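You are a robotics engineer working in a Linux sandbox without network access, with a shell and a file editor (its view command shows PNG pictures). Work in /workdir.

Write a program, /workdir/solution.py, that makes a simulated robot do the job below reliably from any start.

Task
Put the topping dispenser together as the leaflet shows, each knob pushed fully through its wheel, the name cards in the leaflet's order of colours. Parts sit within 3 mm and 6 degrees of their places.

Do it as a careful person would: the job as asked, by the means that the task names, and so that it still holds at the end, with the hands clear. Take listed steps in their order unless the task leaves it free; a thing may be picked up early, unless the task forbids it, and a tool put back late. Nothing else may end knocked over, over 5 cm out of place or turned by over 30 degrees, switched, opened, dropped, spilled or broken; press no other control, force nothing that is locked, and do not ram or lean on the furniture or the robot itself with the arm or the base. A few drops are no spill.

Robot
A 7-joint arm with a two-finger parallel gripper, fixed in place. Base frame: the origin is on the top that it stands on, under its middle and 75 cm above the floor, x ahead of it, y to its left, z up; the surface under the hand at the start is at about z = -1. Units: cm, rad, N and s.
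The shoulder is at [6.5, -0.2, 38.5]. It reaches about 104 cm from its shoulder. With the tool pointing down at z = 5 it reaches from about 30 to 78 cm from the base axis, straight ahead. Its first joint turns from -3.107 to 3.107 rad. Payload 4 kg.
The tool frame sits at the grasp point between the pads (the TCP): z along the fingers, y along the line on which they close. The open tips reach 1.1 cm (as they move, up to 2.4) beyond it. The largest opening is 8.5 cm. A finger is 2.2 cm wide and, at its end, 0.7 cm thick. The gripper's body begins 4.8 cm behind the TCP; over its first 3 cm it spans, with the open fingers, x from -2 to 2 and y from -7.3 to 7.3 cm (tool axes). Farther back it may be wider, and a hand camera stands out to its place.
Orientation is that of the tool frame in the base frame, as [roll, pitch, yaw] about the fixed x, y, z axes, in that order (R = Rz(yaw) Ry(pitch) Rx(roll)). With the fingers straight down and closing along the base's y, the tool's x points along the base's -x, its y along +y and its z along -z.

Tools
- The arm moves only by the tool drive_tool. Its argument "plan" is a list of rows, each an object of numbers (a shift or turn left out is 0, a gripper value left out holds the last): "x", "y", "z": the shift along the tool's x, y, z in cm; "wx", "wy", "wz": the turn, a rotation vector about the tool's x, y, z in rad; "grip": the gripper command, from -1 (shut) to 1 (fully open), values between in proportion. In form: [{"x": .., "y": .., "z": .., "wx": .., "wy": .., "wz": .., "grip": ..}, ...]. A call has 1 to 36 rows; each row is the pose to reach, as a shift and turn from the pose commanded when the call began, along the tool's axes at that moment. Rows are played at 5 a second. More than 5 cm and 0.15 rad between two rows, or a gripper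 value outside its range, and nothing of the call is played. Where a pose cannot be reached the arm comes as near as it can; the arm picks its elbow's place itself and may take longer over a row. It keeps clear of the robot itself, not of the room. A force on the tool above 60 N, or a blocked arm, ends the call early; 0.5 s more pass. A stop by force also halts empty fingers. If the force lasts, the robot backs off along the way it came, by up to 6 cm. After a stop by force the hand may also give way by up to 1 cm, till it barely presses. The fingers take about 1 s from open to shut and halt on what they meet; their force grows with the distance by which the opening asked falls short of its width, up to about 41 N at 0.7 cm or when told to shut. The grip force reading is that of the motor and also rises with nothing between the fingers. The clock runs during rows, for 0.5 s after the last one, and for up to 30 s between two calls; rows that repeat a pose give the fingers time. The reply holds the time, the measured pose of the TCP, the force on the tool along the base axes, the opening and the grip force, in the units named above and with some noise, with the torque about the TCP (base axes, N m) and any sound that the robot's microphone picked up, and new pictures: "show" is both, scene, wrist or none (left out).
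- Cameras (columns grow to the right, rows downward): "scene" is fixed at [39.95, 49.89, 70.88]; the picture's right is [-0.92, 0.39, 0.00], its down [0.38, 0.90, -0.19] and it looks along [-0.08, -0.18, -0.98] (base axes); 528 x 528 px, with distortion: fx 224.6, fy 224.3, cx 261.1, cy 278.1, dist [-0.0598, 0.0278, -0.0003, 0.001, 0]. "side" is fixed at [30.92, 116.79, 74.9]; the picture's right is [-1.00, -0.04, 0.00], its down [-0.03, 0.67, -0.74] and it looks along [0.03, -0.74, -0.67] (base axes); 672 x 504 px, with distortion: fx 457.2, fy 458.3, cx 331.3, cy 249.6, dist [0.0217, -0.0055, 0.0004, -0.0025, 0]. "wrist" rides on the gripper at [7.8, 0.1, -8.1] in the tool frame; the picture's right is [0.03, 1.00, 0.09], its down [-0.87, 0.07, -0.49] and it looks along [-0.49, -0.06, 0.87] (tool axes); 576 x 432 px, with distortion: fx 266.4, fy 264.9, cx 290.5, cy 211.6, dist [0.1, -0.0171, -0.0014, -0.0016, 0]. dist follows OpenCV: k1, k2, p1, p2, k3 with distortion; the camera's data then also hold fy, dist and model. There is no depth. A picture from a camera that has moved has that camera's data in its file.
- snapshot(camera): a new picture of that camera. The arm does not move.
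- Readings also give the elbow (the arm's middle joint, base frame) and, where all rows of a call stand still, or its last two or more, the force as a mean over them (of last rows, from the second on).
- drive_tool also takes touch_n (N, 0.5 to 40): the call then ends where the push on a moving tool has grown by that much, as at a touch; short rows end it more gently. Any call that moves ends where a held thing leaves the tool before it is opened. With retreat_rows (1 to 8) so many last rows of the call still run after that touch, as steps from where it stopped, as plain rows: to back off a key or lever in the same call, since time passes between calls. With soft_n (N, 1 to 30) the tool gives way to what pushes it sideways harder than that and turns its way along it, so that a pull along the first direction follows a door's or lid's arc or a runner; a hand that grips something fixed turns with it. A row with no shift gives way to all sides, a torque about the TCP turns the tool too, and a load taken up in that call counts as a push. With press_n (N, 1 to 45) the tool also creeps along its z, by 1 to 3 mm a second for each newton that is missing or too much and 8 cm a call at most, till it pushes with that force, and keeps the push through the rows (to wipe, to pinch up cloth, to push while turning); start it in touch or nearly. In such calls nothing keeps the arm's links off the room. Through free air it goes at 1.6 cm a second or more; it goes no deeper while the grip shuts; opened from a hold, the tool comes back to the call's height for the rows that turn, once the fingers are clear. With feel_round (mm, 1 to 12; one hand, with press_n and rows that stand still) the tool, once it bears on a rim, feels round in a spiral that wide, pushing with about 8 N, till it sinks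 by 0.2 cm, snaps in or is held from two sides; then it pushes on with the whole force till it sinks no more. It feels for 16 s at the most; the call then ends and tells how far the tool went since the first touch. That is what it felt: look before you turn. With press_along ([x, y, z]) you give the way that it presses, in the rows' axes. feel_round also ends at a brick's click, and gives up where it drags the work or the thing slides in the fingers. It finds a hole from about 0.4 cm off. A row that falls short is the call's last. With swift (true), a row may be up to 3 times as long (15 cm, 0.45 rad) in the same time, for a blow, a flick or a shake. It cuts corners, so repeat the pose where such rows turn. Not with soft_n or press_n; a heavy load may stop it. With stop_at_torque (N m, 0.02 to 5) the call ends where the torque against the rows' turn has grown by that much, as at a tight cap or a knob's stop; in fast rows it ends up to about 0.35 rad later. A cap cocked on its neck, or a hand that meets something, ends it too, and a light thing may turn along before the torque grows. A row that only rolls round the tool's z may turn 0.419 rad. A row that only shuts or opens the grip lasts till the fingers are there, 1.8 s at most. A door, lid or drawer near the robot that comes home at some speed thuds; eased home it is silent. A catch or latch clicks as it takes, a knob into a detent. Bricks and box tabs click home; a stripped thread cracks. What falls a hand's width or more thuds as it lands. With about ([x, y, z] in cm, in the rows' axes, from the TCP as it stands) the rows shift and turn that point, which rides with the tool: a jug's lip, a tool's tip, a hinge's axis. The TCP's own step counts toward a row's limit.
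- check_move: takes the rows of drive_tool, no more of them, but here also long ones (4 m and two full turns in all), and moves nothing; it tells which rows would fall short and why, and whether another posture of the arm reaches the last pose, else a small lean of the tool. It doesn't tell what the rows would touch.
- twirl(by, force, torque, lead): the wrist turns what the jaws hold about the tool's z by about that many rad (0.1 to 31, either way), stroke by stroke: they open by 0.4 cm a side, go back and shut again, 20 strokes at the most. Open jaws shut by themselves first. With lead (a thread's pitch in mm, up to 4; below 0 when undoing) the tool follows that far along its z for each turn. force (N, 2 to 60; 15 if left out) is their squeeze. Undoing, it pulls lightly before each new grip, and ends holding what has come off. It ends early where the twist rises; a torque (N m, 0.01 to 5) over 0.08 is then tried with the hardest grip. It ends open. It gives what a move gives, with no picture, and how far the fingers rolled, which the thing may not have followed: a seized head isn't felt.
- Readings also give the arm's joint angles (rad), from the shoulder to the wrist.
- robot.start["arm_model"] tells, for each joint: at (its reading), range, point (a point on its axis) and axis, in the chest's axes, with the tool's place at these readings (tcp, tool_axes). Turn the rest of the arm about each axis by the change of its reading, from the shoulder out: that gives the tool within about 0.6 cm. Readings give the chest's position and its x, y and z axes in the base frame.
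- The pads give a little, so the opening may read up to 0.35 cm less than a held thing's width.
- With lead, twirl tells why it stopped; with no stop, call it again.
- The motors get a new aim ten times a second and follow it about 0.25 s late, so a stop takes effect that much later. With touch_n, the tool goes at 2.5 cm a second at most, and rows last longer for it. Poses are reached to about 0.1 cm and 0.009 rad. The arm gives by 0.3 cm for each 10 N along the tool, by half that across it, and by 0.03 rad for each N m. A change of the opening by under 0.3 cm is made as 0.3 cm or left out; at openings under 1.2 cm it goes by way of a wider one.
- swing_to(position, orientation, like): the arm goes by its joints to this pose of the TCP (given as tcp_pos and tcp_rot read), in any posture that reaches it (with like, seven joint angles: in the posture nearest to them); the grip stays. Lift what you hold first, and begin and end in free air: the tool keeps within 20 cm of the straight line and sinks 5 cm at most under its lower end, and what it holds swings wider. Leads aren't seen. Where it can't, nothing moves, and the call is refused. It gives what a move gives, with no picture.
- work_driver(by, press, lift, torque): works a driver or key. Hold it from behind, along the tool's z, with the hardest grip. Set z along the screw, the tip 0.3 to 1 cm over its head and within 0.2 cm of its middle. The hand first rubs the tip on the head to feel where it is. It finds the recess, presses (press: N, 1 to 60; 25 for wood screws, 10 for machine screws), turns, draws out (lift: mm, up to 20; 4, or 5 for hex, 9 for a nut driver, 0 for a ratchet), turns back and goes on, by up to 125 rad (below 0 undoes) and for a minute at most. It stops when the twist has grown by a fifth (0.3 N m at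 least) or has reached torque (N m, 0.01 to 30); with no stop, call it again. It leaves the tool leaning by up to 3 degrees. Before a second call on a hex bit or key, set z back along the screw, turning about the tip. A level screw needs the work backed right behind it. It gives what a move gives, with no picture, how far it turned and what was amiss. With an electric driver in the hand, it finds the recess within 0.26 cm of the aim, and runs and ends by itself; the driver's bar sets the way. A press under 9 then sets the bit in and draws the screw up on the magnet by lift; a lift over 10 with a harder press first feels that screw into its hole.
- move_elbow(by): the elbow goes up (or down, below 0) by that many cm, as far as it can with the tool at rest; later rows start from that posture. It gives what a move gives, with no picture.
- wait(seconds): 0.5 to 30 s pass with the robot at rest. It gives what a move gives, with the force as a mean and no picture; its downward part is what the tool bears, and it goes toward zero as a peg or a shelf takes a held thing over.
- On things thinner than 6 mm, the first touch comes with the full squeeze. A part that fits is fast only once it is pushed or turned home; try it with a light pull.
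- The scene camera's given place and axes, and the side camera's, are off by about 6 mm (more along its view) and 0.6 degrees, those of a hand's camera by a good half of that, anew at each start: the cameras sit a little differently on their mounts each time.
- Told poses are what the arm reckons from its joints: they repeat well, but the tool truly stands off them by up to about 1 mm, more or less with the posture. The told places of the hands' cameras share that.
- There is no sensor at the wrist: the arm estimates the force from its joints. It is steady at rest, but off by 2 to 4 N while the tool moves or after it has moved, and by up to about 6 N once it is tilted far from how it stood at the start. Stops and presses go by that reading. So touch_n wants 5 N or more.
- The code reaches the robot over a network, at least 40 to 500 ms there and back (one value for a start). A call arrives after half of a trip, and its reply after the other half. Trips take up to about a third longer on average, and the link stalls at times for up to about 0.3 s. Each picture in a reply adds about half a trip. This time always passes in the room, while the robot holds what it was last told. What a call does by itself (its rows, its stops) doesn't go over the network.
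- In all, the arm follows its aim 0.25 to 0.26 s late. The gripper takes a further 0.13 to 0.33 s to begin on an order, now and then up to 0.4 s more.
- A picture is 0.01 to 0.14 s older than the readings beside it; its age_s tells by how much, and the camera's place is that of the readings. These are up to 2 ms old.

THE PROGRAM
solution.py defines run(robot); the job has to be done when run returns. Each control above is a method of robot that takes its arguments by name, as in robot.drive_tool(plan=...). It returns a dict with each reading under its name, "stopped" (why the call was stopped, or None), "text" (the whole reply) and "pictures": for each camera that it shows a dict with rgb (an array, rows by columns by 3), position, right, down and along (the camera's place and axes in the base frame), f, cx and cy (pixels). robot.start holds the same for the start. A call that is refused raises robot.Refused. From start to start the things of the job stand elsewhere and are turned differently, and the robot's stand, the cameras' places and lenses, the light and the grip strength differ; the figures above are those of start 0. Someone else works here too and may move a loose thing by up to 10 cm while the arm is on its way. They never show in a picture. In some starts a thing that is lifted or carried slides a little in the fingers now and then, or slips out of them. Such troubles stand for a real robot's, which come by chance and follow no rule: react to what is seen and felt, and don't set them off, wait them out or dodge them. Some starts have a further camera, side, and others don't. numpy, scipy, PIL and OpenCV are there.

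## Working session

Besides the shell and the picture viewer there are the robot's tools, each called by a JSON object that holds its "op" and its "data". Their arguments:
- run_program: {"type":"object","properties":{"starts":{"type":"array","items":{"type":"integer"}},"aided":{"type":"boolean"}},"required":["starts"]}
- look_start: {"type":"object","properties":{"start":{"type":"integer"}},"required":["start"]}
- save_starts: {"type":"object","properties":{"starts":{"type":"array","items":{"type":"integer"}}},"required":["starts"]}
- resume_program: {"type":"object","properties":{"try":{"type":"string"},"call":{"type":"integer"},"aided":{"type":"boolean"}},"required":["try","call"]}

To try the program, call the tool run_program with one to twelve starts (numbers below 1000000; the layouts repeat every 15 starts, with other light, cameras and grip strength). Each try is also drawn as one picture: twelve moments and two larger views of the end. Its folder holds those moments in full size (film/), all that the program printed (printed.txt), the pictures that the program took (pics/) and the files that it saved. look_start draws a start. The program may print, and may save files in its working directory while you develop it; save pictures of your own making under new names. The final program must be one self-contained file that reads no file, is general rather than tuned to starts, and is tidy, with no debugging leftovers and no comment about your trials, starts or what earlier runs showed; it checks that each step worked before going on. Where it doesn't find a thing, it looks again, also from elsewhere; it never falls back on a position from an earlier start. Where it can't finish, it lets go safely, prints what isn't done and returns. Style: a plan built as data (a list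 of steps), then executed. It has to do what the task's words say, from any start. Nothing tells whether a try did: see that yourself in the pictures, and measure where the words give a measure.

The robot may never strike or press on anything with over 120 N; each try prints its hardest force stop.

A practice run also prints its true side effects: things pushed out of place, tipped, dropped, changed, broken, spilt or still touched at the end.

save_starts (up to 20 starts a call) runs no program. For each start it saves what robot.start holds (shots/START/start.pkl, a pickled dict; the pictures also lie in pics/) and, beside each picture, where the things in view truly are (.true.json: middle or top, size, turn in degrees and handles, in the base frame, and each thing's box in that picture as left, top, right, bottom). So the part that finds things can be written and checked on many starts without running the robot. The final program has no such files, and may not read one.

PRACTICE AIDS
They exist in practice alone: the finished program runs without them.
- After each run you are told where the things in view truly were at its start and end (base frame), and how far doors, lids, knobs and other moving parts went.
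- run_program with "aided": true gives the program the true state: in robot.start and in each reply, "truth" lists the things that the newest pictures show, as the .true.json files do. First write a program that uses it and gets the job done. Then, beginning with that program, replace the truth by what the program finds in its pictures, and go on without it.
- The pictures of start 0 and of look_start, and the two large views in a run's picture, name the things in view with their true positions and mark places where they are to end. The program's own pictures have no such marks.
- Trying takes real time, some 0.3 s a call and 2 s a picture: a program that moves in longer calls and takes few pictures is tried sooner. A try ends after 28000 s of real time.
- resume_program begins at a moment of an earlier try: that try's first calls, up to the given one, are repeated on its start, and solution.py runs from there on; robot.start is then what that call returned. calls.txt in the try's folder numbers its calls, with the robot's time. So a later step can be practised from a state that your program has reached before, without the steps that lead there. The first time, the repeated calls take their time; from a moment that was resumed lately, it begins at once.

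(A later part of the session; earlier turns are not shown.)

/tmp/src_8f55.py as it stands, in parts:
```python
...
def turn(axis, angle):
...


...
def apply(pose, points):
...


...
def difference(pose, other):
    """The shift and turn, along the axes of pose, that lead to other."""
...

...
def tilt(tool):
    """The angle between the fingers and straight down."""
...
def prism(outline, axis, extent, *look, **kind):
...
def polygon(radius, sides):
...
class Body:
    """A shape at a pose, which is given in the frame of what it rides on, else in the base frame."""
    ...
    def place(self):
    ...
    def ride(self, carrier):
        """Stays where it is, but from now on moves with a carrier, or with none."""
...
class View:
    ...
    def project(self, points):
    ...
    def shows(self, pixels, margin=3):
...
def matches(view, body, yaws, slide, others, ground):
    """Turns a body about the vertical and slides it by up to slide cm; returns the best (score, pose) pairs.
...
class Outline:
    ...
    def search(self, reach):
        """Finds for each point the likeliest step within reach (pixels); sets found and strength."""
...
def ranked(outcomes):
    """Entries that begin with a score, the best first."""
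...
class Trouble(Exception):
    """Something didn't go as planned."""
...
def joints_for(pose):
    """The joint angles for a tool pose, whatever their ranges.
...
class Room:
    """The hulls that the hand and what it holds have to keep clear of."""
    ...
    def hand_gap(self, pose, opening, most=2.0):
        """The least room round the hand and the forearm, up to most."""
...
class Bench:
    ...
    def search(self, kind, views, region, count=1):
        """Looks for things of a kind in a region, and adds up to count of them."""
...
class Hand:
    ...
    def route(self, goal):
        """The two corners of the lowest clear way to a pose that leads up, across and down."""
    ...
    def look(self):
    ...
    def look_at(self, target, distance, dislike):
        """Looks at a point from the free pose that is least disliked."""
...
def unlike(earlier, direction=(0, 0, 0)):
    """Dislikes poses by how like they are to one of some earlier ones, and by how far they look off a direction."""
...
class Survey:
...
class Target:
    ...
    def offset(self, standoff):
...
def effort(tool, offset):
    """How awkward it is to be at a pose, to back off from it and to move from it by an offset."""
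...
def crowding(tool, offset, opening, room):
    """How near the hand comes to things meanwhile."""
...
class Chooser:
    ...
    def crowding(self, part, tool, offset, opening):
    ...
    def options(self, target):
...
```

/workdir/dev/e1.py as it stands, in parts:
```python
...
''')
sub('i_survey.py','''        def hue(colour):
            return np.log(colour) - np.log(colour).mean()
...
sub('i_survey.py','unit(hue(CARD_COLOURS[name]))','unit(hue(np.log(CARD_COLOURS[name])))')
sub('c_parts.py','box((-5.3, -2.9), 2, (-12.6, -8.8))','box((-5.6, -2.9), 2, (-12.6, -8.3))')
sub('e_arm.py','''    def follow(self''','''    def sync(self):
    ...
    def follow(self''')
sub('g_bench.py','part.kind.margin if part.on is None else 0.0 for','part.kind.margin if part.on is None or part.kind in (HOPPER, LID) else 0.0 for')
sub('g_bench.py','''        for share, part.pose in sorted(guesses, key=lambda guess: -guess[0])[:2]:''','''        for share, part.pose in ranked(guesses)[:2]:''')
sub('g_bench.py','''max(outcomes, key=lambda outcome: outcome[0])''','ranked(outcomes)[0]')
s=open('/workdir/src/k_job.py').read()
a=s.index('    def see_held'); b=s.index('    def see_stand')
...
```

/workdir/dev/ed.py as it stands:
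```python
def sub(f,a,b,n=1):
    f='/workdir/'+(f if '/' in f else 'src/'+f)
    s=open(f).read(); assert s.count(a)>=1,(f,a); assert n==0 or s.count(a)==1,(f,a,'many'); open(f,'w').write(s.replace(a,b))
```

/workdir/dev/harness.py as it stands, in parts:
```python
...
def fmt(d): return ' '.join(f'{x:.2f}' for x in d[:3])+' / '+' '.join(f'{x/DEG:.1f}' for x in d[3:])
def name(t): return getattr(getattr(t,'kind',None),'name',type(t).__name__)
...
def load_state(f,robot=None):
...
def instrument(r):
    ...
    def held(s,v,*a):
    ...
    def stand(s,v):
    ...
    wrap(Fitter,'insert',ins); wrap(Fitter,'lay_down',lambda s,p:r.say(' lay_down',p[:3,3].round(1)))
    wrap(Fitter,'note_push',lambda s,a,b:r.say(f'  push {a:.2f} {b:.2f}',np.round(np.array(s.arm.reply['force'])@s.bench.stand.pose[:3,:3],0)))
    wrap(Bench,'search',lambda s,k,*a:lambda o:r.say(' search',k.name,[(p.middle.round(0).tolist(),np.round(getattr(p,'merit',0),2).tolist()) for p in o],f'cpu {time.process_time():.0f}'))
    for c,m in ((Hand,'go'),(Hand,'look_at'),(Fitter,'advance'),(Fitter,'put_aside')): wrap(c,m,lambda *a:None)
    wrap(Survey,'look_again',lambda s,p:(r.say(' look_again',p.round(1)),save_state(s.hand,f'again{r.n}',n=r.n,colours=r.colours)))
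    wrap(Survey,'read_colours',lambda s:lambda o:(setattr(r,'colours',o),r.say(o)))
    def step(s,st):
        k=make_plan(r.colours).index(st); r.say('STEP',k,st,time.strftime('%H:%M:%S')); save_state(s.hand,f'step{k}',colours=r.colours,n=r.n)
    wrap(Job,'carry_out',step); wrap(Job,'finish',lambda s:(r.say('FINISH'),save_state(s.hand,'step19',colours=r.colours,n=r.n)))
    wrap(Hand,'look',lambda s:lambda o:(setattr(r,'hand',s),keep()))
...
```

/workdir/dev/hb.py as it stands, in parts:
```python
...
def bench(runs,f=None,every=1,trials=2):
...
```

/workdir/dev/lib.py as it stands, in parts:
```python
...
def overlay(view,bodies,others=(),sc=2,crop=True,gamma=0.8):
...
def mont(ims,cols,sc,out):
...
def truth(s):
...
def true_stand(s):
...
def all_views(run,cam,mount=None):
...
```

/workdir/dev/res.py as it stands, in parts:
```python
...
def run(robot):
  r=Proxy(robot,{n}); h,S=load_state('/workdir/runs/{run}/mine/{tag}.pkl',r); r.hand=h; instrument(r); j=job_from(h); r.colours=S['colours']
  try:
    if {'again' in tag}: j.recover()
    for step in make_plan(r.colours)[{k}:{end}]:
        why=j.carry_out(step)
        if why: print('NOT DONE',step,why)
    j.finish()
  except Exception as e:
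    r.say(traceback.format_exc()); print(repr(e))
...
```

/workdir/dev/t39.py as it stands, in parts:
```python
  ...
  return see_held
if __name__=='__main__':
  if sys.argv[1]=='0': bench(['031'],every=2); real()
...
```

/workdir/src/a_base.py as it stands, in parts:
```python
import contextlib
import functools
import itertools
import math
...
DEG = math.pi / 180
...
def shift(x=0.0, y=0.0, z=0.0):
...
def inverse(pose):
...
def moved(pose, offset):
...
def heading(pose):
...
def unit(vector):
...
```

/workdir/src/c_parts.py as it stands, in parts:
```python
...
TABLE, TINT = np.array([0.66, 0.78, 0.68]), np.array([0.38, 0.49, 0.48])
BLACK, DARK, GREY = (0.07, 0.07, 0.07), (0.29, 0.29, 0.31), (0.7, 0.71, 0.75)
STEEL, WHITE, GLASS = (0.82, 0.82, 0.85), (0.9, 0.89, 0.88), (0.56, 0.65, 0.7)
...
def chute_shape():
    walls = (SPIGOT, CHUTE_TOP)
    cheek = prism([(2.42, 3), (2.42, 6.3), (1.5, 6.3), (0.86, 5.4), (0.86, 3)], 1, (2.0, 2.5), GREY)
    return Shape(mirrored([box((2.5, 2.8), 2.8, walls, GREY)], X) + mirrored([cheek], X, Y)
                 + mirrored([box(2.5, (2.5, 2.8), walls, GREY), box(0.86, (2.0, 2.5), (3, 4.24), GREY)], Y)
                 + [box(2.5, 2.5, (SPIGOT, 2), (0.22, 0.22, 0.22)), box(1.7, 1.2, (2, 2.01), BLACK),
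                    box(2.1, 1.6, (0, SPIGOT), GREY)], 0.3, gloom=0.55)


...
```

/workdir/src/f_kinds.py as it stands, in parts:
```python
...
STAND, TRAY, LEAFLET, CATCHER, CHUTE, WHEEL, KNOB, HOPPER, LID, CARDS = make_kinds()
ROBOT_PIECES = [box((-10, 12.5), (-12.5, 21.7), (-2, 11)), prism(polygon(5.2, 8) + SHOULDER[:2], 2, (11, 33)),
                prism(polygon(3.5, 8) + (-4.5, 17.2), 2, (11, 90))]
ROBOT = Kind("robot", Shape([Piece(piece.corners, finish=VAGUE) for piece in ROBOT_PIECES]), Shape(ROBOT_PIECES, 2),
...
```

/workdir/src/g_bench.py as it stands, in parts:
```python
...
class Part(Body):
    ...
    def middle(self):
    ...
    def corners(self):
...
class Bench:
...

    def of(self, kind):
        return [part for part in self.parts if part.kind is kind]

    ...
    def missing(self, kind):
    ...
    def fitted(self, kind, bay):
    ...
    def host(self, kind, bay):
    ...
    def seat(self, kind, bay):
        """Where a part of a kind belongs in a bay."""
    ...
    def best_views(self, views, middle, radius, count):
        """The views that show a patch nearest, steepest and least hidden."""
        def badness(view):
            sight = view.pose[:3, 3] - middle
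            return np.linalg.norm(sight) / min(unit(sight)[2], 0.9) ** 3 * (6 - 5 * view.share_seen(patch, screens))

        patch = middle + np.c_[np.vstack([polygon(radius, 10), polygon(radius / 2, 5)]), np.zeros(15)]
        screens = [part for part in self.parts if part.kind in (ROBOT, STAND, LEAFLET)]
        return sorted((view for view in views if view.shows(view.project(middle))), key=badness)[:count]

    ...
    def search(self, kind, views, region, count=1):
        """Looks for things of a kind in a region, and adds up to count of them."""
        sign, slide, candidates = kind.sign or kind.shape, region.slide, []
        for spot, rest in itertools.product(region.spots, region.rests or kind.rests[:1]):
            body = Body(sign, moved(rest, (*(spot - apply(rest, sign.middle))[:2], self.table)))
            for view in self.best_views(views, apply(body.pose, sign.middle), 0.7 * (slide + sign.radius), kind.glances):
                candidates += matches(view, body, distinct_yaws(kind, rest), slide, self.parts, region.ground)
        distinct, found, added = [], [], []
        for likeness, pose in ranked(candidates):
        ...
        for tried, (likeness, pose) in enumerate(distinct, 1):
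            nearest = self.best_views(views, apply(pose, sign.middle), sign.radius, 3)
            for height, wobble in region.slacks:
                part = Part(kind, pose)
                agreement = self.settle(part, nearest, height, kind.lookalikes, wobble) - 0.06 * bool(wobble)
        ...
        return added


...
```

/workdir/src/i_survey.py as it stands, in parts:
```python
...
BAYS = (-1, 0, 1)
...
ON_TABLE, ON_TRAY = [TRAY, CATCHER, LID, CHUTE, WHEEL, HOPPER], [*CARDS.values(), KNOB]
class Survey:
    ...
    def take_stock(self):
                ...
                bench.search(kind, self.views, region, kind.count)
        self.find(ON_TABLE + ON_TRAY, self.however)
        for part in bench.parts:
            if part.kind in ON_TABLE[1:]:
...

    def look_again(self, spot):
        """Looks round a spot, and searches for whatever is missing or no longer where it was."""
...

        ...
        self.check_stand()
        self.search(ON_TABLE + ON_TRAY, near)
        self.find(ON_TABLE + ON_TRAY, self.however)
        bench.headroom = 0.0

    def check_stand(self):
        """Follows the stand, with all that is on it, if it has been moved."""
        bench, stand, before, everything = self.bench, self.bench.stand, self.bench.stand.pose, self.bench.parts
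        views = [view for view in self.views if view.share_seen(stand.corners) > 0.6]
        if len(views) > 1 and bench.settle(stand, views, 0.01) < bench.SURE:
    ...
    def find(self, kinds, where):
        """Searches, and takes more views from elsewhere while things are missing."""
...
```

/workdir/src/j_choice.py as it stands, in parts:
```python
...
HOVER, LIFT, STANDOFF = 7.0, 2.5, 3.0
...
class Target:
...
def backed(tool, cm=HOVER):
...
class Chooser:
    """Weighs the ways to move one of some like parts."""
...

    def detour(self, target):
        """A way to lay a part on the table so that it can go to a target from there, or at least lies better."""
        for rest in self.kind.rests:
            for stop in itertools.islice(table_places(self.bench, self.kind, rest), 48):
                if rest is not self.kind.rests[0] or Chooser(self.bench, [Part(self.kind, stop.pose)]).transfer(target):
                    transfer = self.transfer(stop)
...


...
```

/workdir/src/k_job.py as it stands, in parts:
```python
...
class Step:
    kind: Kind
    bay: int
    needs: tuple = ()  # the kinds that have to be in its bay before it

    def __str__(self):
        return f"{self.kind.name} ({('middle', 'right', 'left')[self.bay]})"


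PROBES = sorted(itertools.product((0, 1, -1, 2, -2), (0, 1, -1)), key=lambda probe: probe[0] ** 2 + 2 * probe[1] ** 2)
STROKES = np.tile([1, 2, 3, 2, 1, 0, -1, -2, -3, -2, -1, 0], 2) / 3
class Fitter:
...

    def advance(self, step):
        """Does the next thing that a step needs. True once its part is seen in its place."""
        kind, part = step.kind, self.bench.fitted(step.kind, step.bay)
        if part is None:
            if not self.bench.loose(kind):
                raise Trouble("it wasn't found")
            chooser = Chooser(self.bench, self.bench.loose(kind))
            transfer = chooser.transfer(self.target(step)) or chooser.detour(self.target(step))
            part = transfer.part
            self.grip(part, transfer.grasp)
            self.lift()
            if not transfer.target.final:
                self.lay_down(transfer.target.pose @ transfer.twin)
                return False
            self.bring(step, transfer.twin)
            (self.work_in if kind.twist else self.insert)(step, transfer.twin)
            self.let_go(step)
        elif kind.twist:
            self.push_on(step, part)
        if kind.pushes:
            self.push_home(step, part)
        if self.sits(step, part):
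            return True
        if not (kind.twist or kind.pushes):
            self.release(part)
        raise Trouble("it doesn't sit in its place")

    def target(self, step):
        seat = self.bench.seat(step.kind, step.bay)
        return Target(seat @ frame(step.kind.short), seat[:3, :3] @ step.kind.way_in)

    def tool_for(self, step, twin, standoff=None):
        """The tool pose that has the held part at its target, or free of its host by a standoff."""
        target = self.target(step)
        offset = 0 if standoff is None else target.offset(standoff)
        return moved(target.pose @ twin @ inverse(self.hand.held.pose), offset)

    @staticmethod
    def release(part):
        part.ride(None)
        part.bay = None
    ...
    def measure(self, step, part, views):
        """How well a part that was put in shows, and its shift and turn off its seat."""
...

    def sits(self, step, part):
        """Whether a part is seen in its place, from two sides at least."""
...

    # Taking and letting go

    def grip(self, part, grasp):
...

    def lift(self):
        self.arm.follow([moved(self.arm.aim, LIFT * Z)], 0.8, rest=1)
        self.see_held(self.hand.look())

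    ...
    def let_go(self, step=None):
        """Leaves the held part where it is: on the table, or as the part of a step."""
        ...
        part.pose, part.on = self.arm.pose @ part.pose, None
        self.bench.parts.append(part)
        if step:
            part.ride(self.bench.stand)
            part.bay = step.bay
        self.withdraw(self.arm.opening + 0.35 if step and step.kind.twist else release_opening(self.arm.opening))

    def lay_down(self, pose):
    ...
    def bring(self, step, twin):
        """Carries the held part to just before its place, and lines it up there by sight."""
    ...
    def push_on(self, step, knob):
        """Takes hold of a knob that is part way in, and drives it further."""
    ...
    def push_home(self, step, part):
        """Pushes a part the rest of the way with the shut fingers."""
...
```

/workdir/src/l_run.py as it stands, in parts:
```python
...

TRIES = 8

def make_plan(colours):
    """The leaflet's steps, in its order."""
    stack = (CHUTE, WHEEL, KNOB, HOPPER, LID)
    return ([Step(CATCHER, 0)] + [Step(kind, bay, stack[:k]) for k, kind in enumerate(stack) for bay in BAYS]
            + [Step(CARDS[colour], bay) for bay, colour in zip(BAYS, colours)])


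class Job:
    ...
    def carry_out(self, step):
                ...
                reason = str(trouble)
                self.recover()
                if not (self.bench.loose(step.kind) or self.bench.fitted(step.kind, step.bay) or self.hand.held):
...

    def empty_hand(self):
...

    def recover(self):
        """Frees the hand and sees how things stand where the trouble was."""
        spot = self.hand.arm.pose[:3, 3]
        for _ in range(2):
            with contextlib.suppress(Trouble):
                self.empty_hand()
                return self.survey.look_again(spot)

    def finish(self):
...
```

View /workdir/v/a.png

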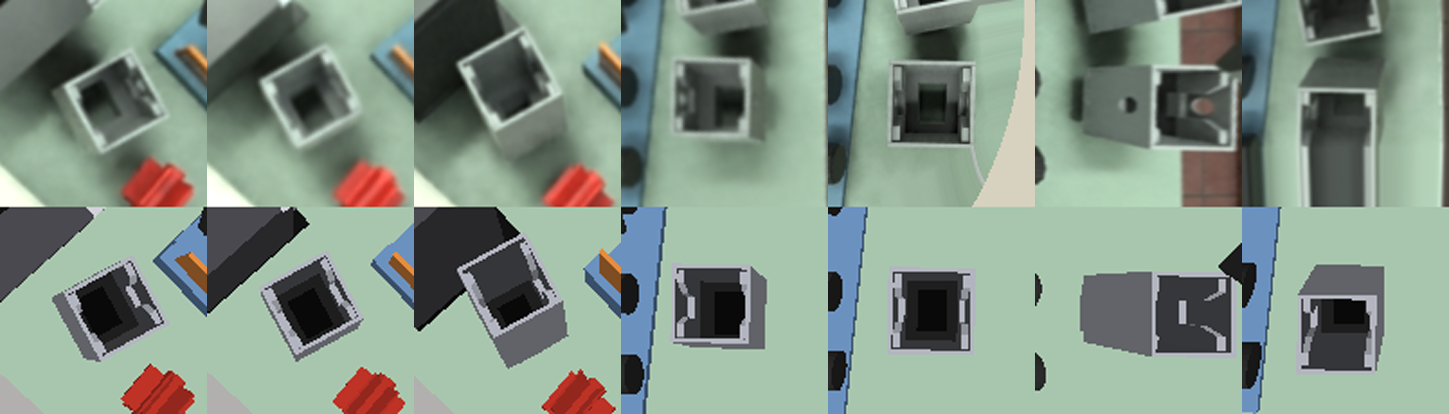

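```bash
cd /workdir/dev; python - <<'E'
from ed import sub
sub('c_parts.py','(0.22, 0.22, 0.22)','(0.28, 0.29, 0.28)'); sub('c_parts.py','gloom=0.55','gloom=0.75')
sub('c_parts.py','(0.7, 0.71, 0.75)','(0.73, 0.76, 0.75)')
sub('g_bench.py','''            for height, wobble in region.slacks:
''','''            closer = matches(nearest[0], Body(sign, pose), np.arange(-1, 2) * kind.yaws.step * DEG, 1.5, self.parts, region.ground)
            likeness, pose = ranked(closer or [(likeness, pose)])[0]
            for height, wobble in region.slacks:
''')
sub('g_bench.py','''        return sorted((view for view in views if view.shows(view.project(middle))), key=badness)[:count]''','''        return sorted((view for view in views if view.shows(view.project(middle))), key=badness)[:count]''')
sub('g_bench.py','''            nearest = self.best_views(views, apply(pose, sign.middle), sign.radius, 3)
''','''            nearest = self.best_views(views, apply(pose, sign.middle), sign.radius, 3) or views[:1]
''')
E
sed -i 's/\[:24\]/[:17]/' t42.py
(python t42.py 030_start0 030_start1 031_start32 031_start33 > /tmp/o1 2>&1 &) ; python t42.py 031_start34 031_start35 031_start36 031_start37 > /tmp/o2 2>&1; sleep 15; cat /tmp/o1 /tmp/o2
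```

```text
030_start0 62s 16 23 leaf 0.81 catc 0.89 lid 0.91 lid 0.84 lid 0.78 chut 0.87 chut 0.85 chut 0.84 whee 0.80 whee 0.76 whee 0.57#95 hopp 0.77 hopp 0.73 hopp 0.75
030_start1 60s 23 23 leaf 0.95 tray 0.79 catc 0.88 lid 0.90 lid 0.89 lid 0.80 chut 0.79 chut 0.80 chut 0.80 whee 0.90 whee 0.84 whee 0.83 hopp 0.72 hopp 0.65 hopp 0.71 card 0.88#2 card 0.94#1 card 0.95#1!! knob 0.76 knob 0.76 knob 0.73
031_start32 58s 23 23 leaf 0.91!! tray 0.68#3 catc 0.71 lid 0.79 lid 0.78 lid 0.78 chut 0.78 chut 0.78 chut 0.75 whee 0.82 whee 0.77 whee 0.80 hopp 0.70 hopp 0.65 hopp 0.62 card 0.91#4 card 0.92#3 card 0.94#1 knob 0.81 knob 0.75 knob 0.66
031_start33 71s 23 23 leaf 0.87 tray 0.72#4 catc 0.75 lid 0.83 lid 0.78 lid 0.81 chut 0.79 chut 0.74 chut 0.78 whee 0.83 whee 0.82 whee 0.73 hopp 0.60#100 hopp 0.57#100 hopp 0.55#100 card 0.88#2 card 0.89#1 card 0.92#1 knob 0.79 knob 0.75 knob 0.74
031_start34 63s 23 23 leaf 0.91#10 tray 0.73#6 catc 0.81 lid 0.88 lid 0.84 lid 0.80 chut 0.85 chut 0.84 chut 0.82 whee 0.90 whee 0.86 whee 0.85 hopp 0.76 hopp 0.74 hopp 0.70 card 0.91#4 card 0.95#2 card 0.93#1 knob 0.83 knob 0.72 knob 0.71
031_start35 59s 23 22 leaf 0.91#11 tray 0.83#6 catc 0.83 lid 0.84 lid 0.85 lid 0.79 chut 0.85 chut 0.82 chut 0.79#22!! whee 0.88 whee 0.85 whee 0.83 hopp 0.75 hopp 0.71 hopp 0.71 card 0.74#3 card 0.94#2 card 0.95#1 knob 0.88 knob 0.67 knob 0.69
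031_start36 61s 23 23 leaf 0.84 tray 0.86#2 catc 0.90 lid 0.90 lid 0.87 lid 0.85 chut 0.78 chut 0.83 chut 0.76 whee 0.80 whee 0.77 whee 0.71 hopp 0.71 hopp 0.76 hopp 0.71 card 0.89#4 card 0.91#2 card 0.92#1 knob 0.73 knob 0.70 knob 0.70
031_start37 64s 23 23 leaf 0.91 tray 0.74#3 catc 0.89 lid 0.93 lid 0.87 lid 0.90 chut 0.84 chut 0.80 chut 0.82 whee 0.84 whee 0.87 whee 0.78 hopp 0.78 hopp 0.73 hopp 0.79 card 0.85#3 card 0.95#2 card 0.93#1!! knob 0.78 knob 0.80 knob 0.70
```

```bash
cd /workdir/dev; grep -h "settle teal" ../runs/030_start1/log.txt ../runs/031_start37/log.txt; grep "search tray" ../runs/030_start0/log.txt; cat > t46.py <<'E'
from harness import *
run='030_start0'
h,S=load_state(f'/workdir/runs/{run}/mine/step0.pkl'); B=h.bench; old=list(B.parts); V=all_views(run,h.camera); sv=Survey(h); sv.views=list(V.values())[:17]
T,=B.of(TRAY); B.parts=[p for p in old if p.kind in (ROBOT,STAND,LEAFLET)]
f=B.settle
def g(part,*a):
    d=difference(T.pose,part.pose); o=f(part,*a)
    if np.linalg.norm(part.middle-T.middle)<6: print(fmt(d),round(o,2),fmt(difference(T.pose,part.pose)),[v.n for v in a[0]])
    return o
B.settle=g; sv.search([TRAY],sv.anywhere)
mont([overlay(v,[T],B.parts,sc=2) for v in B.best_views(sv.views,T.middle,13,3)],3,1,'a.png')
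E
python t46.py
```

```text
[342 645s]   settle teal card 0.62 -0.03 -0.47 -0.03 / 0.4 -0.1 -0.3
[501 980s]   settle teal card 0.89 0.05 -0.26 0.02 / -0.1 -0.0 0.5
[38 92s]  search tray [([25.0, 65.0, -0.0], [0.69, 0.55])] cpu 20
0.47 -9.08 0.09 / 0.4 -0.1 -177.5 0.39 0.07 -9.12 0.03 / 0.4 0.1 -180.0 [40, 21, 19]
3.07 -11.06 0.10 / 0.4 -0.1 -177.5 0.41 2.97 -0.05 -0.15 / 0.0 -0.5 -0.1 [21, 40, 4]
```

View /workdir/v/a.png

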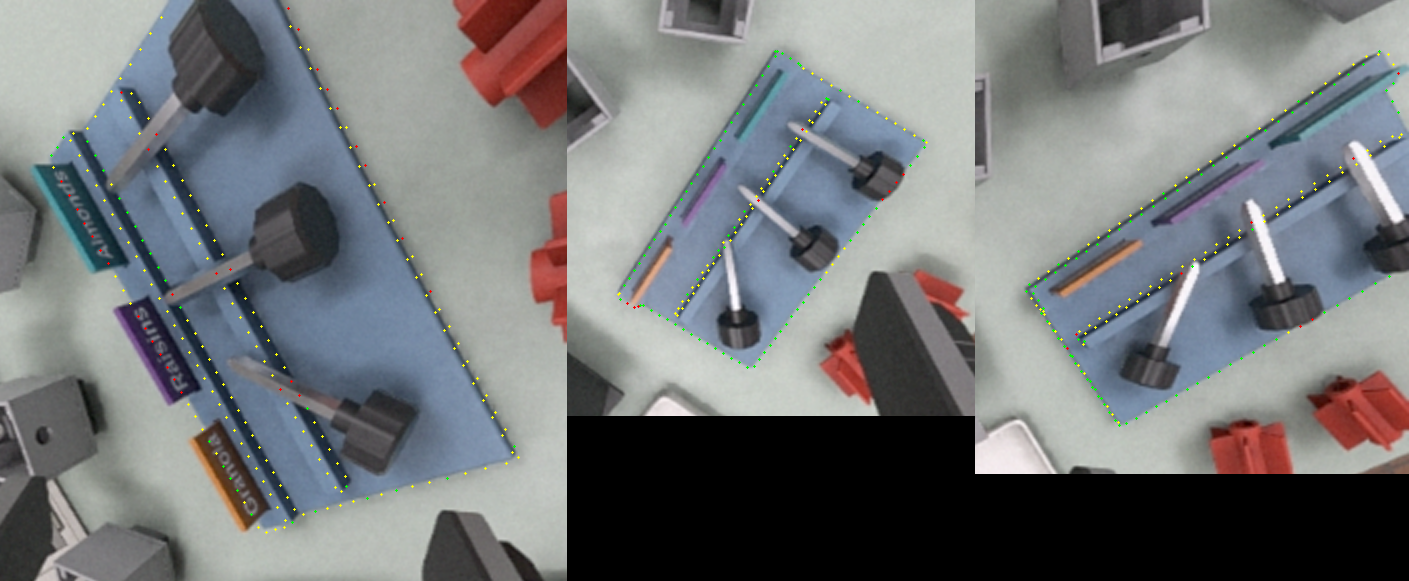

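```bash
cd /workdir/dev; python - <<'E'
from ed import sub
sub('g_bench.py','''            closer = matches(nearest[0], Body(sign, pose), np.arange(-1, 2) * kind.yaws.step * DEG, 1.5, self.parts, region.ground)
''','''            closer = matches(nearest[0], Body(sign, pose), np.arange(-1, 2) * kind.yaws.step * DEG, max(slide / 4, 1.5),
                             self.parts, region.ground)
''')
E
cat >> t46.py <<'E'
for n in (40,21,19,4):
    for flip in TRAY.lookalikes:
        print(n,[(round(s,2),fmt(difference(T.pose@flip,p))) for s,p in ranked(matches(V[n],Body(TRAY.shape,T.pose@flip),[0],3.5,B.parts[:3],[]))[:2]])
E
python t46.py
```

```text
0.47 -9.08 0.09 / 0.4 -0.1 -177.5 0.39 0.07 -9.12 0.03 / 0.4 0.1 -180.0 [40, 21, 19]
0.80 -10.92 0.09 / 0.4 -0.1 -177.5 0.65 0.06 -0.06 -0.17 / -0.4 -0.3 -0.1 [21, 40, 4]
40 [(0.46, '0.00 0.00 0.00 / 0.0 0.0 0.0')]
40 [(0.35, '0.00 0.00 0.00 / 0.0 0.0 0.0')]
21 [(0.53, '0.00 0.00 0.00 / 0.0 0.0 0.0')]
21 [(0.57, '-0.17 -0.53 0.00 / 0.0 0.0 0.0')]
19 [(0.44, '0.00 0.00 0.00 / 0.0 0.0 0.0')]
19 [(0.45, '0.53 -0.17 -0.00 / 0.0 0.0 0.0')]
4 [(0.45, '0.00 0.00 0.00 / 0.0 0.0 0.0')]
4 [(0.48, '0.53 -0.17 -0.00 / 0.0 0.0 0.0')]
```

```bash
cd /workdir/dev; cat > e2.py <<'E'
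from ed import sub
s=open('/workdir/src/k_job.py').read()
a=s.index('    def advance'); b=s.index('    def target')
s=s[:a]+'''    def advance(self, step):
        """Does the next thing that a step needs. True once it is seen to be done."""
        if step.bay is None:
            return self.free_up(step.kind)
        part = self.bench.fitted(step.kind, step.bay)
        if part is None:
            self.fetch(step)
        elif self.sits(step, part):
            return True
        elif step.kind.twist:
            self.push_on(step, part)
        elif step.kind.pushes:
            self.push_home(step, part)
        else:
            self.release(part)
            raise Trouble("it doesn't sit in its place")
        return False

    def fetch(self, step):
        """Takes a part and puts it in, or lays it down so that it can be."""
        loose, target = self.bench.loose(step.kind), self.target(step)
        if not loose:
            raise Trouble("it wasn't found")
        in_the_way = [part for part in loose if part.corners[:, 2].min() > self.bench.table + 5]
        chooser = Chooser(self.bench, in_the_way or loose)
        transfer = chooser.transfer(target) or chooser.detour(target, self.bench)
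        self.take(transfer)
        if not transfer.target.final:
            return self.lay_down(transfer.target.pose @ transfer.twin)
        self.bring(step, transfer.twin)
        (self.work_in if step.kind.twist else self.insert)(step, transfer.twin)
        self.let_go(step)
        if step.kind.pushes:
            self.push_home(step, transfer.part)

    def free_up(self, kind):
        """Lays down elsewhere a part that the arm couldn't reach past the hoppers. True if there is none."""
        later = self.bench.with_hoppers()
        target = Target(later.stand.pose @ shift(z=34), Z)
        for part in self.bench.loose(kind):
            if not Chooser(later, [part]).transfer(target):
                transfer = Chooser(self.bench, [part]).detour(target, later)
                self.take(transfer)
                self.lay_down(transfer.target.pose @ transfer.twin)
                return False
        return True

    def look_into(self, step):
        """Sees whether a lost part has dropped into its place."""
        part = Part(step.kind, self.bench.seat(step.kind, step.bay))
        self.bench.add(part, step.bay)
        if not self.sits(step, part):
            self.bench.parts.remove(part)

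'''+s[b:]
a=s.index('    def sits'); b=s.index('    # Taking and letting go')
s=s[:a]+'''    def shows_seated(self, step, part, views):
        agreement, off = self.measure(step, part, views)
        leaning = np.linalg.norm(off[3:] * (1, step.kind not in (WHEEL, KNOB), 1))
        return (agreement > 0.4 and off[:3] @ unit(np.array(step.kind.way_in, float)) < 0.22
                and np.linalg.norm(off[:3]) < 0.35 and leaning < 4.5 * DEG)

    def sits(self, step, part):
        """Whether a part is seen in its place, from two sides at least."""
        views, poses, start = [self.hand.look()], [self.arm.pose], part.pose
        for side in (0, 1, -1):
            direction = self.bench.stand.pose[:3, :3] @ (side + 0.9 * bool(step.kind.twist and not side), 1, -0.8)
            part.pose = start
            views.append(self.hand.look_at(part.middle, 22, unlike(poses, direction)))
            poses.append(self.arm.pose)
            if self.shows_seated(step, part, views):
                return True
        return False

'''+s[b:]
s=s.replace('''    def lift(self):
''','''    def take(self, transfer):
        self.grip(transfer.part, transfer.grasp)
''').replace('''        self.bench.parts.append(part)
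        if step:
            part.ride(self.bench.stand)
            part.bay = step.bay
''','''        self.bench.add(part, step and step.bay)
''').replace('''PROBES = sorted(itertools.product((0, 1, -1, 2, -2), (0, 1, -1)), key=lambda probe: probe[0] ** 2 + 2 * probe[1] ** 2)''',
'''PROBES = [(0, 0), (0, 0), (1, 0), (-1, 0), (0, 1), (0, -1), (1.5, 1), (-1.5, -1), (1.5, -1), (-1.5, 1)]''')
open('/workdir/src/k_job.py','w').write(s)
sub('j_choice.py','''    def detour(self, target):
        """A way to lay a part on the table so that it can go to a target from there, or at least lies better."""''','''    def detour(self, target, later):
        """A way to lay a part on the table so that on a later bench it can go to a target, or at least lies better."""''')
sub('j_choice.py','''Chooser(self.bench, [Part(self.kind, stop.pose)])''','''Chooser(later, [Part(self.kind, stop.pose)])''')
sub('g_bench.py','''    def of(self, kind):''','''    def add(self, part, bay=None):
        """Takes note of a part: loose, or fitted in a bay."""
        self.parts.append(part)
        if bay is not None:
            part.ride(self.stand)
            part.bay = bay

    def with_hoppers(self):
        """The bench as it will be when hoppers and lids are on."""
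        later = copy.copy(self)
        later.parts = list(self.parts)
        for kind, bay in itertools.product((HOPPER, LID), BAYS):
            if later.host(kind, bay):
                later.add(Part(kind, later.seat(kind, bay)), bay)
        return later

    def of(self, kind):''')
sub('a_base.py','import contextlib\n','import contextlib\nimport copy\n')
sub('i_survey.py','''        self.search(ON_TABLE + ON_TRAY, near)
        self.find(ON_TABLE + ON_TRAY, self.however)
        bench.headroom = 0.0
''','''        self.search(ON_TABLE + ON_TRAY, near)
        bench.headroom = 0.0

    def look_everywhere(self):
        self.bench.headroom = 13.0
        self.find(ON_TABLE + ON_TRAY, self.however)
        self.bench.headroom = 0.0
''')
sub('i_survey.py','''        self.find(ON_TABLE + ON_TRAY, self.however)
        for part in bench.parts:''','''        self.look_everywhere()
        for part in bench.parts:''')
s=open('/workdir/src/l_run.py').read()
s=s.replace('TRIES = 8','TRIES = 12').replace('''    return ([Step(CATCHER, 0)] + [Step(kind, bay, stack[:k]) for k, kind in enumerate(stack) for bay in BAYS]
            + [Step(CARDS[colour], bay) for bay, colour in zip(BAYS, colours)])
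''','''    chutes, wheels, knobs, hoppers, lids = ([Step(kind, bay, stack[:k]) for bay in BAYS] for k, kind in enumerate(stack))
    cards = [Step(CARDS[colour], bay) for bay, colour in zip(BAYS, colours)]
    return [Step(CATCHER, 0), *chutes, *wheels, *knobs, Step(LID), Step(HOPPER), *hoppers, *lids, *cards]
''').replace('self.recover()','self.recover(step)').replace('''    def recover(self):
        """Frees the hand and sees how things stand where the trouble was."""
        spot = self.hand.arm.pose[:3, 3]
        for _ in range(2):
            with contextlib.suppress(Trouble):
                self.empty_hand()
                return self.survey.look_again(spot)
''','''    def recover(self, step):
        """Frees the hand and sees how things stand where the trouble was."""
        spot = self.hand.arm.pose[:3, 3]
        for _ in range(2):
            with contextlib.suppress(Trouble):
                self.empty_hand()
                self.survey.look_again(spot)
                if self.bench.missing(step.kind) and step.bay in BAYS and not self.bench.fitted(step.kind, step.bay):
                    self.fitter.look_into(step)
                return self.survey.look_everywhere()
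''')
open('/workdir/src/l_run.py','w').write(s)
sub('k_job.py','''    bay: int
''','''    bay: int = None  # without a bay, the parts of the kind are only laid within reach
''')
sub('k_job.py','''        return f"{self.kind.name} ({('middle', 'right', 'left')[self.bay]})"''','''        return self.kind.name + {None: "s within reach", -1: " (left)", 0: " (middle)", 1: " (right)"}[self.bay]''')
sub('f_kinds.py','''ROBOT_PIECES = [box((-10, 12.5), (-12.5, 21.7), (-2, 11)), prism(polygon(5.2, 8) + SHOULDER[:2], 2, (11, 33)),
                prism(polygon(3.5, 8) + (-4.5, 17.2), 2, (11, 90))]''','''ROBOT_PIECES = [prism(polygon(11, 12), 2, (-2, 7)), box((-10, 12.5), (-12.5, 21.7), (7, 11)),
                prism(polygon(5.2, 8) + SHOULDER[:2], 2, (11, 33)), prism(polygon(3.5, 8) + (-4.5, 17.2), 2, (11, 90))]''')
sub('dev/harness.py',"'step19'","'step21'")
sub('dev/res.py',"j.recover()","j.recover(make_plan(r.colours)[{k}])")
E
python e2.py; cat > dry.py <<'E'
"""dry run of the choices"""
from harness import *
def dry(h,colours=('orange','purple','teal'),verbose=False):
    B=h.bench; F=Fitter(h); out=[]; arm=h.arm
    def goto(p): h.route(p); arm.pose=arm.aim=p; arm.joints=joints_for(p)
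    def at(p): arm.pose=arm.aim=p; arm.joints=joints_for(p)
    def take(t):
        tool=t.part.place@t.grasp.pose; arm.opening=t.grasp.opening; goto(backed(tool)); B.parts.remove(t.part); t.part.pose=inverse(t.grasp.pose); h.held=t.part; arm.opening=t.grasp.width; at(moved(tool,LIFT*Z))
        if verbose: out.append(f'{t.part.kind.name[:4]}{t.cost:.1f}')
    def put(pose,bay=None):
        p=h.held; tool=pose@inverse(p.pose); h.held=None; p.pose=pose; p.on=None; B.add(p,bay); at(backed(tool))
    def lay(pose): out.append('lay-'+h.held.kind.name); goto(moved(pose@inverse(h.held.pose),3*Z)); put(pose)
    F.take,F.lay_down=take,lay; F.bring=lambda st,tw:(goto(F.tool_for(st,tw,STANDOFF)),put(B.seat(st.kind,st.bay)@tw,st.bay)); F.insert=F.work_in=F.push_home=lambda *a:None; F.let_go=lambda *a:None; F.sits=lambda *a:True
    for st in make_plan(colours):
        try:
            for _ in range(6):
                if F.advance(st): break
            else: out.append(f'LOOP {st}')
        except Trouble as t: out.append(f'FAIL {st} {t} {[p.middle[:2].round().tolist() for p in B.loose(st.kind)]}'); return out
    return out
if __name__=='__main__':
    for run in sys.argv[1:]:
        h,S=load_state(f'/workdir/runs/{run}/mine/step0.pkl'); t=time.time(); print(run,h.bench.stand.pose[:2,3].round(),round(heading(h.bench.stand.pose)/DEG),*dry(h,verbose=True),f'{time.time()-t:.0f}s',flush=True)
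E
python dry.py 030_start0 030_start1 031_start3{2,3,4,6,7}
```

```text
030_start0 [27. 28.] 101 crum0.5 chut0.3 chut0.2 chut0.8 whee0.9 whee2.4 whee3.2 lay-wheel whee0.6 knob1.4 knob1.7 knob4.8 FAIL lids within reach no grasp brings it there [[48.0, 14.0], [18.0, 9.0], [37.0, 3.0]] 13s
030_start1 [27. 22.] 84 crum0.6 chut0.8 chut0.1 chut0.2 whee1.2 whee1.5 whee2.4 knob3.8 knob1.9 knob1.8 hopp0.1 hopp0.1 hopp0.4 lid0.1 lid0.1 lid0.9 oran2.5 purp2.1 teal3.4 5s
031_start32 [35. 14.] 47 crum0.6 chut1.3 chut0.9 chut3.8 whee1.5 whee0.9 whee1.9 knob5.5 knob1.8 knob0.1 lay-knob knob0.0 lay-knob knob0.0 lay-knob knob0.0 lay-knob knob0.0 lay-knob knob0.0 lay-knob LOOP knob (right) hopp0.1 hopp0.2 hopp0.3 lid0.1 lid0.2 lid1.0 oran4.0 purp3.0 teal1.7 22s
031_start33 [27. 13.] 88 crum0.5 chut0.7 chut0.7 chut0.2 whee1.2 whee0.9 whee2.9 knob1.6 knob1.9 knob1.8 hopp0.2 hopp0.1 hopp0.8 lid0.2 lid0.1 lid0.7 oran2.3 purp4.4 teal1.6 5s
031_start34 [25. 23.] 89 crum0.5 chut0.9 chut0.2 chut0.9 whee1.1 whee0.8 whee5.6 knob5.5 knob1.9 knob1.6 hopp0.1 hopp0.1 hopp1.3 lid0.1 lid0.2 lid1.4 oran2.8 purp3.7 teal1.6 5s
031_start36 [37.  6.] 72 crum0.7 chut0.4 chut0.3 chut0.4 whee1.0 whee1.5 whee5.3 knob1.0 knob1.5 knob1.6 lid3.5 lay-lid FAIL lids within reach there is no clear way for the hand [[27.0, -23.0], [42.0, -29.0]] 2s
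031_start37 [31. 16.] 81 crum0.6 chut0.5 chut0.1 chut0.1 whee0.9 whee0.7 whee1.3 knob1.7 knob1.7 knob1.5 hopp0.1 hopp0.2 hopp0.4 lid0.1 lid0.2 lid0.7 oran2.4 purp2.9 teal1.6 5s
```

```bash
cd /workdir/dev; cat > t47.py <<'E'
from dry import *
for s in range(15):
    T=truth(s); st=true_stand(s); o=f'{s:2d} stand {st[:2,3].round()} {heading(st)/DEG:.0f} |'
    for k in ('catcher','chute','wheel','knob','hopper','lid','card'):
        r=[math.hypot(t['centre'][0]-6,t['centre'][1]) for t in T if t['name'].endswith(k)]
        o+=f' {k[:4]} '+','.join(f'{x:.0f}' for x in sorted(r))
    print(o)
h,S=load_state(f'/workdir/runs/031_start32/mine/step0.pkl'); B=h.bench
for p in B.of(KNOB):
    C=Chooser(B,[p]); print(apply(p.place,KNOB_HEAD*Y),round(heading(p.place)/DEG),[(g.width,round(tilt(p.place@g.pose)/DEG),round(e,1),round(C.crowding(p,p.place@g.pose,LIFT*Z,g.opening),1)) for g,_,e in sorted(C.takes,key=lambda t:t[2]) if not g.cost][:14])
E
python t47.py | sed 's/np.float..//g'
```

```text
 0 stand [27. 28.] 101 | catc 50 chut 49,60,73 whee 72,77 knob 64,69 hopp 37,50 lid 31,44 card 59,65,72
 1 stand [27. 22.] 84 | catc 48 chut 51,60,66 whee 69,74 knob 56,62 hopp 36,50 lid 34,46 card 54,61,68
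 2 stand [35. 14.] 46 | catc 50 chut 71,73,83 whee 63,79 knob 62,66 hopp 34,44 lid 33,45 card 57,64,71
 3 stand [27. 13.] 88 | catc 46 chut 43,52,65 whee 60,64 knob 57,61 hopp 37,52 lid 33,44 card 53,60,66
 4 stand [25. 23.] 89 | catc 44 chut 50,70,73 whee 59,65 knob 62,66 hopp 36,48 lid 33,45 card 57,64,71
 5 stand [30. -0.] 49 | catc 44 chut 44,58,76 whee 51,67 knob 55,61 hopp 37,48 lid 31,43 card 51,57,64
 6 stand [37.  6.] 72 | catc 46 chut 52,60,69 whee 67,74 knob 61,65 hopp 40,52 lid 32,46 card 55,61,67
 7 stand [32. 16.] 81 | catc 46 chut 52,61,67 whee 45,63 knob 51,58 hopp 37,49 lid 31,43 card 48,54,60
 8 stand [24. 25.] 114 | catc 48 chut 48,58,66 whee 68,76 knob 60,66 hopp 36,47 lid 33,44 card 56,63,70
 9 stand [24. 19.] 79 | catc 46 chut 44,59,75 whee 48,67 knob 56,63 hopp 41,52 lid 34,45 card 53,58,64
10 stand [36. -6.] 56 | catc 46 chut 55,60,71 whee 49,69 knob 62,68 hopp 41,51 lid 34,46 card 58,65,72
11 stand [ 28. -21.] 27 | catc 48 chut 37,48,67 whee 61,74 knob 50,55 hopp 44,56 lid 39,51 card 45,50,56
12 stand [35.  5.] 40 | catc 50 chut 57,65,71 whee 65,81 knob 59,64 hopp 37,52 lid 35,47 card 54,61,68
13 stand [31. -9.] 49 | catc 45 chut 42,68,78 whee 59,62 knob 57,63 hopp 40,51 lid 33,45 card 53,60,66
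14 stand [21. 20.] 105 | catc 38 chut 47,48,60 whee 55,65 knob 57,64 hopp 32,47 lid 27,41 card 54,61,68
[66.869 20.121  2.138] 57 [(1.95, 1, (0.0), (0.0)), (1.95, 10, (0.1), (0.0)), (1.95, 10, (0.1), (0.0)), (1.95, 10, (0.1), (0.0)), (1.95, 1, (0.1), (0.0)), (1.95, 10, (0.4), (0.0)), (1.95, 20, (0.5), (0.0)), (1.95, 20, (0.5), (0.0)), (1.95, 30, (1.3), (0.0)), (1.95, 30, (1.6), (0.0))]
[73.866 31.255  2.147] 39 [(1.95, 10, (0.1), (0.0)), (1.95, 20, (0.4), (0.0)), (1.95, 10, (1.0), (0.0)), (1.95, 20, (1.0), (0.0)), (1.95, 30, (1.1), (0.0)), (1.95, 40, (1.9), (0.0)), (1.95, 30, (2.0), (0.0)), (1.95, 50, (2.8), (0.0)), (1.95, 40, (3.2), (0.0)), (1.95, 60, (3.8), inf), (1.95, 50, (5.1), inf), (1.95, 60, (7.8), inf)]
[69.859 23.996  2.108] 51 [(1.95, 4, (0.0), (0.0)), (1.95, 6, (0.0), (0.0)), (1.95, 16, (0.2), (0.0)), (1.95, 16, (0.2), (0.0)), (1.95, 6, (0.3), (0.0)), (1.95, 4, (0.5), (0.0)), (1.95, 26, (0.9), (0.1)), (1.95, 26, (1.1), (0.1)), (1.95, 36, (1.8), (0.2)), (1.95, 36, (2.4), (0.2))]
```

```bash
cd /workdir/dev; cat > t48.py <<'E'
from dry import *
h,S=load_state(f'/workdir/runs/031_start32/mine/step0.pkl'); B=h.bench
import lib; mp=make_plan; import dry as D; D.make_plan=lambda c:mp(c)[:9]; print(dry(h,verbose=True)); F=Fitter(h); st=mp(S['colours'])[9]; tg=F.target(st)
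p,=B.loose(KNOB); print(p.middle); C=Chooser(B,[p])
for o in sorted(C.options(tg),key=lambda o:o.cost)[:12]:
    put=tg.pose@o.twin@o.grasp.pose; pm=moved(put,unit(tg.way_out))
    print(round(o.cost,1),round(tilt(put)/DEG),(put[:3,0]@B.stand.pose[:3,:3]).round(1),C.crowding(p,p.place@o.grasp.pose,LIFT*Z,o.grasp.opening),C.crowding(p,pm,tg.offset(3),2.65),[ (q.kind.name,round(Room([q],-9).hand_gap(pm,2.65),2)) for q in B.parts if Room([q],-9).hand_gap(pm,2.65)<0.5])
E
python t48.py | sed 's/np.float..//g'
```

```text
['crum0.6', 'chut1.3', 'chut0.9', 'chut3.8', 'whee1.5', 'whee0.9', 'whee1.9', 'knob5.5', 'knob1.8']
[64.046 21.98   2.186]
2.5 0 [ 1. -0.  0.] 6.3948846e-14 inf [('chute', (0.43))]
2.9 10 [ 1.  -0.  -0.2] 6.3948846e-14 inf [('chute', (0.38))]
5.3 20 [ 0.9 -0.  -0.3] 6.3948846e-14 inf [('chute', (0.38))]
```

```bash
cd /workdir/dev; cat >> t48.py <<'E'
o=sorted(C.options(tg),key=lambda o:o.cost)[0]; pm=moved(tg.pose@o.twin@o.grasp.pose,unit(tg.way_out)); off=tg.offset(3)
for pose in (pm, *(backed(pm, cm) for cm in (1, 2.5, 4.5, HOVER)), moved(pm, off / 2), moved(pm, off)): print([ (q.kind.name,round(float(Room([q],-9).hand_gap(pose,2.65)),2)) for q in B.parts if Room([q],-9).hand_gap(pose,2.65)<0.5])
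for g,_,e in C.takes:
    if not g.cost: print(round(e,1),[joints_for(tg.pose@turn(Y,t)@g.pose).round(1)[3:] for t in (-.38,0,.38)],[round(effort(tg.pose@turn(Y,t)@g.pose,off),1) for t in (-.38,0,.38)])
E
python t48.py | sed 's/np.float..//g' | tail -18
```

```text
5.3 20 [ 0.9 -0.  -0.3] 6.3948846e-14 inf [('chute', (0.38))]
[('chute', 0.43)]
[]
[]
[]
[]
[]
[('leaflet', -0.03)]
0.1 [array([1.5, 0.1, 1.2, 0.1]), array([ 2. , -0. ,  0.6,  0.2]), array([ 2.4, -0. , -0.2,  0.2])] [(0.5), (0.0), (0.9)]
0.4 [array([1.7, 0. , 0.9, 0.1]), array([ 2.2, -0. ,  0.3,  0.2]), array([ 2.5, -0. , -0.6,  0.3])] [(0.1), (0.1), inf]
1.6 [array([0.8, 0.1, 1.9, 0.1]), array([1.3, 0.1, 1.4, 0.1]), array([1.8, 0. , 0.8, 0.1])] [inf, (1.1), (0.1)]
0.5 [array([1.1, 0.1, 1.7, 0.1]), array([1.6, 0.1, 1.1, 0.1]), array([ 2. , -0. ,  0.5,  0.2])] [(3.2), (0.4), (0.0)]
0.1 [array([1.3, 0.1, 1.4, 0.1]), array([1.8, 0. , 0.8, 0.1]), array([ 2.2, -0. ,  0.2,  0.2])] [(1.3), (0.1), (0.2)]
0.0 [array([ 1.5,  0.1,  1.2, -3. ]), array([ 2. , -0. ,  0.6, -3. ]), array([ 2.4, -0. , -0.2, -2.9])] [inf, inf, inf]
0.1 [array([ 1.7,  0. ,  0.9, -3. ]), array([ 2.2, -0. ,  0.3, -2.9]), array([ 2.5, -0. , -0.6, -2.8])] [inf, inf, inf]
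1.3 [array([ 0.8,  0.1,  1.9, -3. ]), array([ 1.3,  0.1,  1.4, -3. ]), array([ 1.8,  0. ,  0.8, -3. ])] [inf, inf, inf]
0.5 [array([ 1.1,  0.1,  1.7, -3.1]), array([ 1.6,  0.1,  1.1, -3. ]), array([ 2. , -0. ,  0.5, -3. ])] [inf, inf, inf]
0.1 [array([ 1.3,  0.1,  1.4, -3.1]), array([ 1.8,  0. ,  0.8, -3. ]), array([ 2.2, -0. ,  0.2, -2.9])] [inf, inf, inf]
```

```bash
cd /workdir/dev; cat > topv.py <<'E'
from harness import *
def top(B,extra=(),s=4):
    im=np.full((150*s,130*s,3),255,np.uint8); P=lambda p:np.int32(np.c_[(p[:,0]+20)*s,(90-p[:,1])*s])
    for p in B.parts:
        for pc in p.kind.hull.pieces: cv2.polylines(im,[cv2.convexHull(P(apply(p.place,pc.corners)))],True,(0,0,0))
        if p.on is None: cv2.putText(im,p.kind.name[:2],tuple(P(p.middle[None])[0]-(6,-3)),0,0.35,(200,0,0))
    for sh,pose in extra:
        for pc in sh.pieces: cv2.polylines(im,[cv2.convexHull(P(apply(pose,pc.corners)))],True,(0,0,255))
    return im
if __name__=='__main__':
    mont([top(load_state(f'/workdir/runs/{r}/mine/step0.pkl')[0].bench,s=3) for r in sys.argv[1:]],4,1,'a.png')
E
python topv.py 030_start0 030_start1 031_start3{2,3,4,5,6,7}
```

```text
(no output)
```

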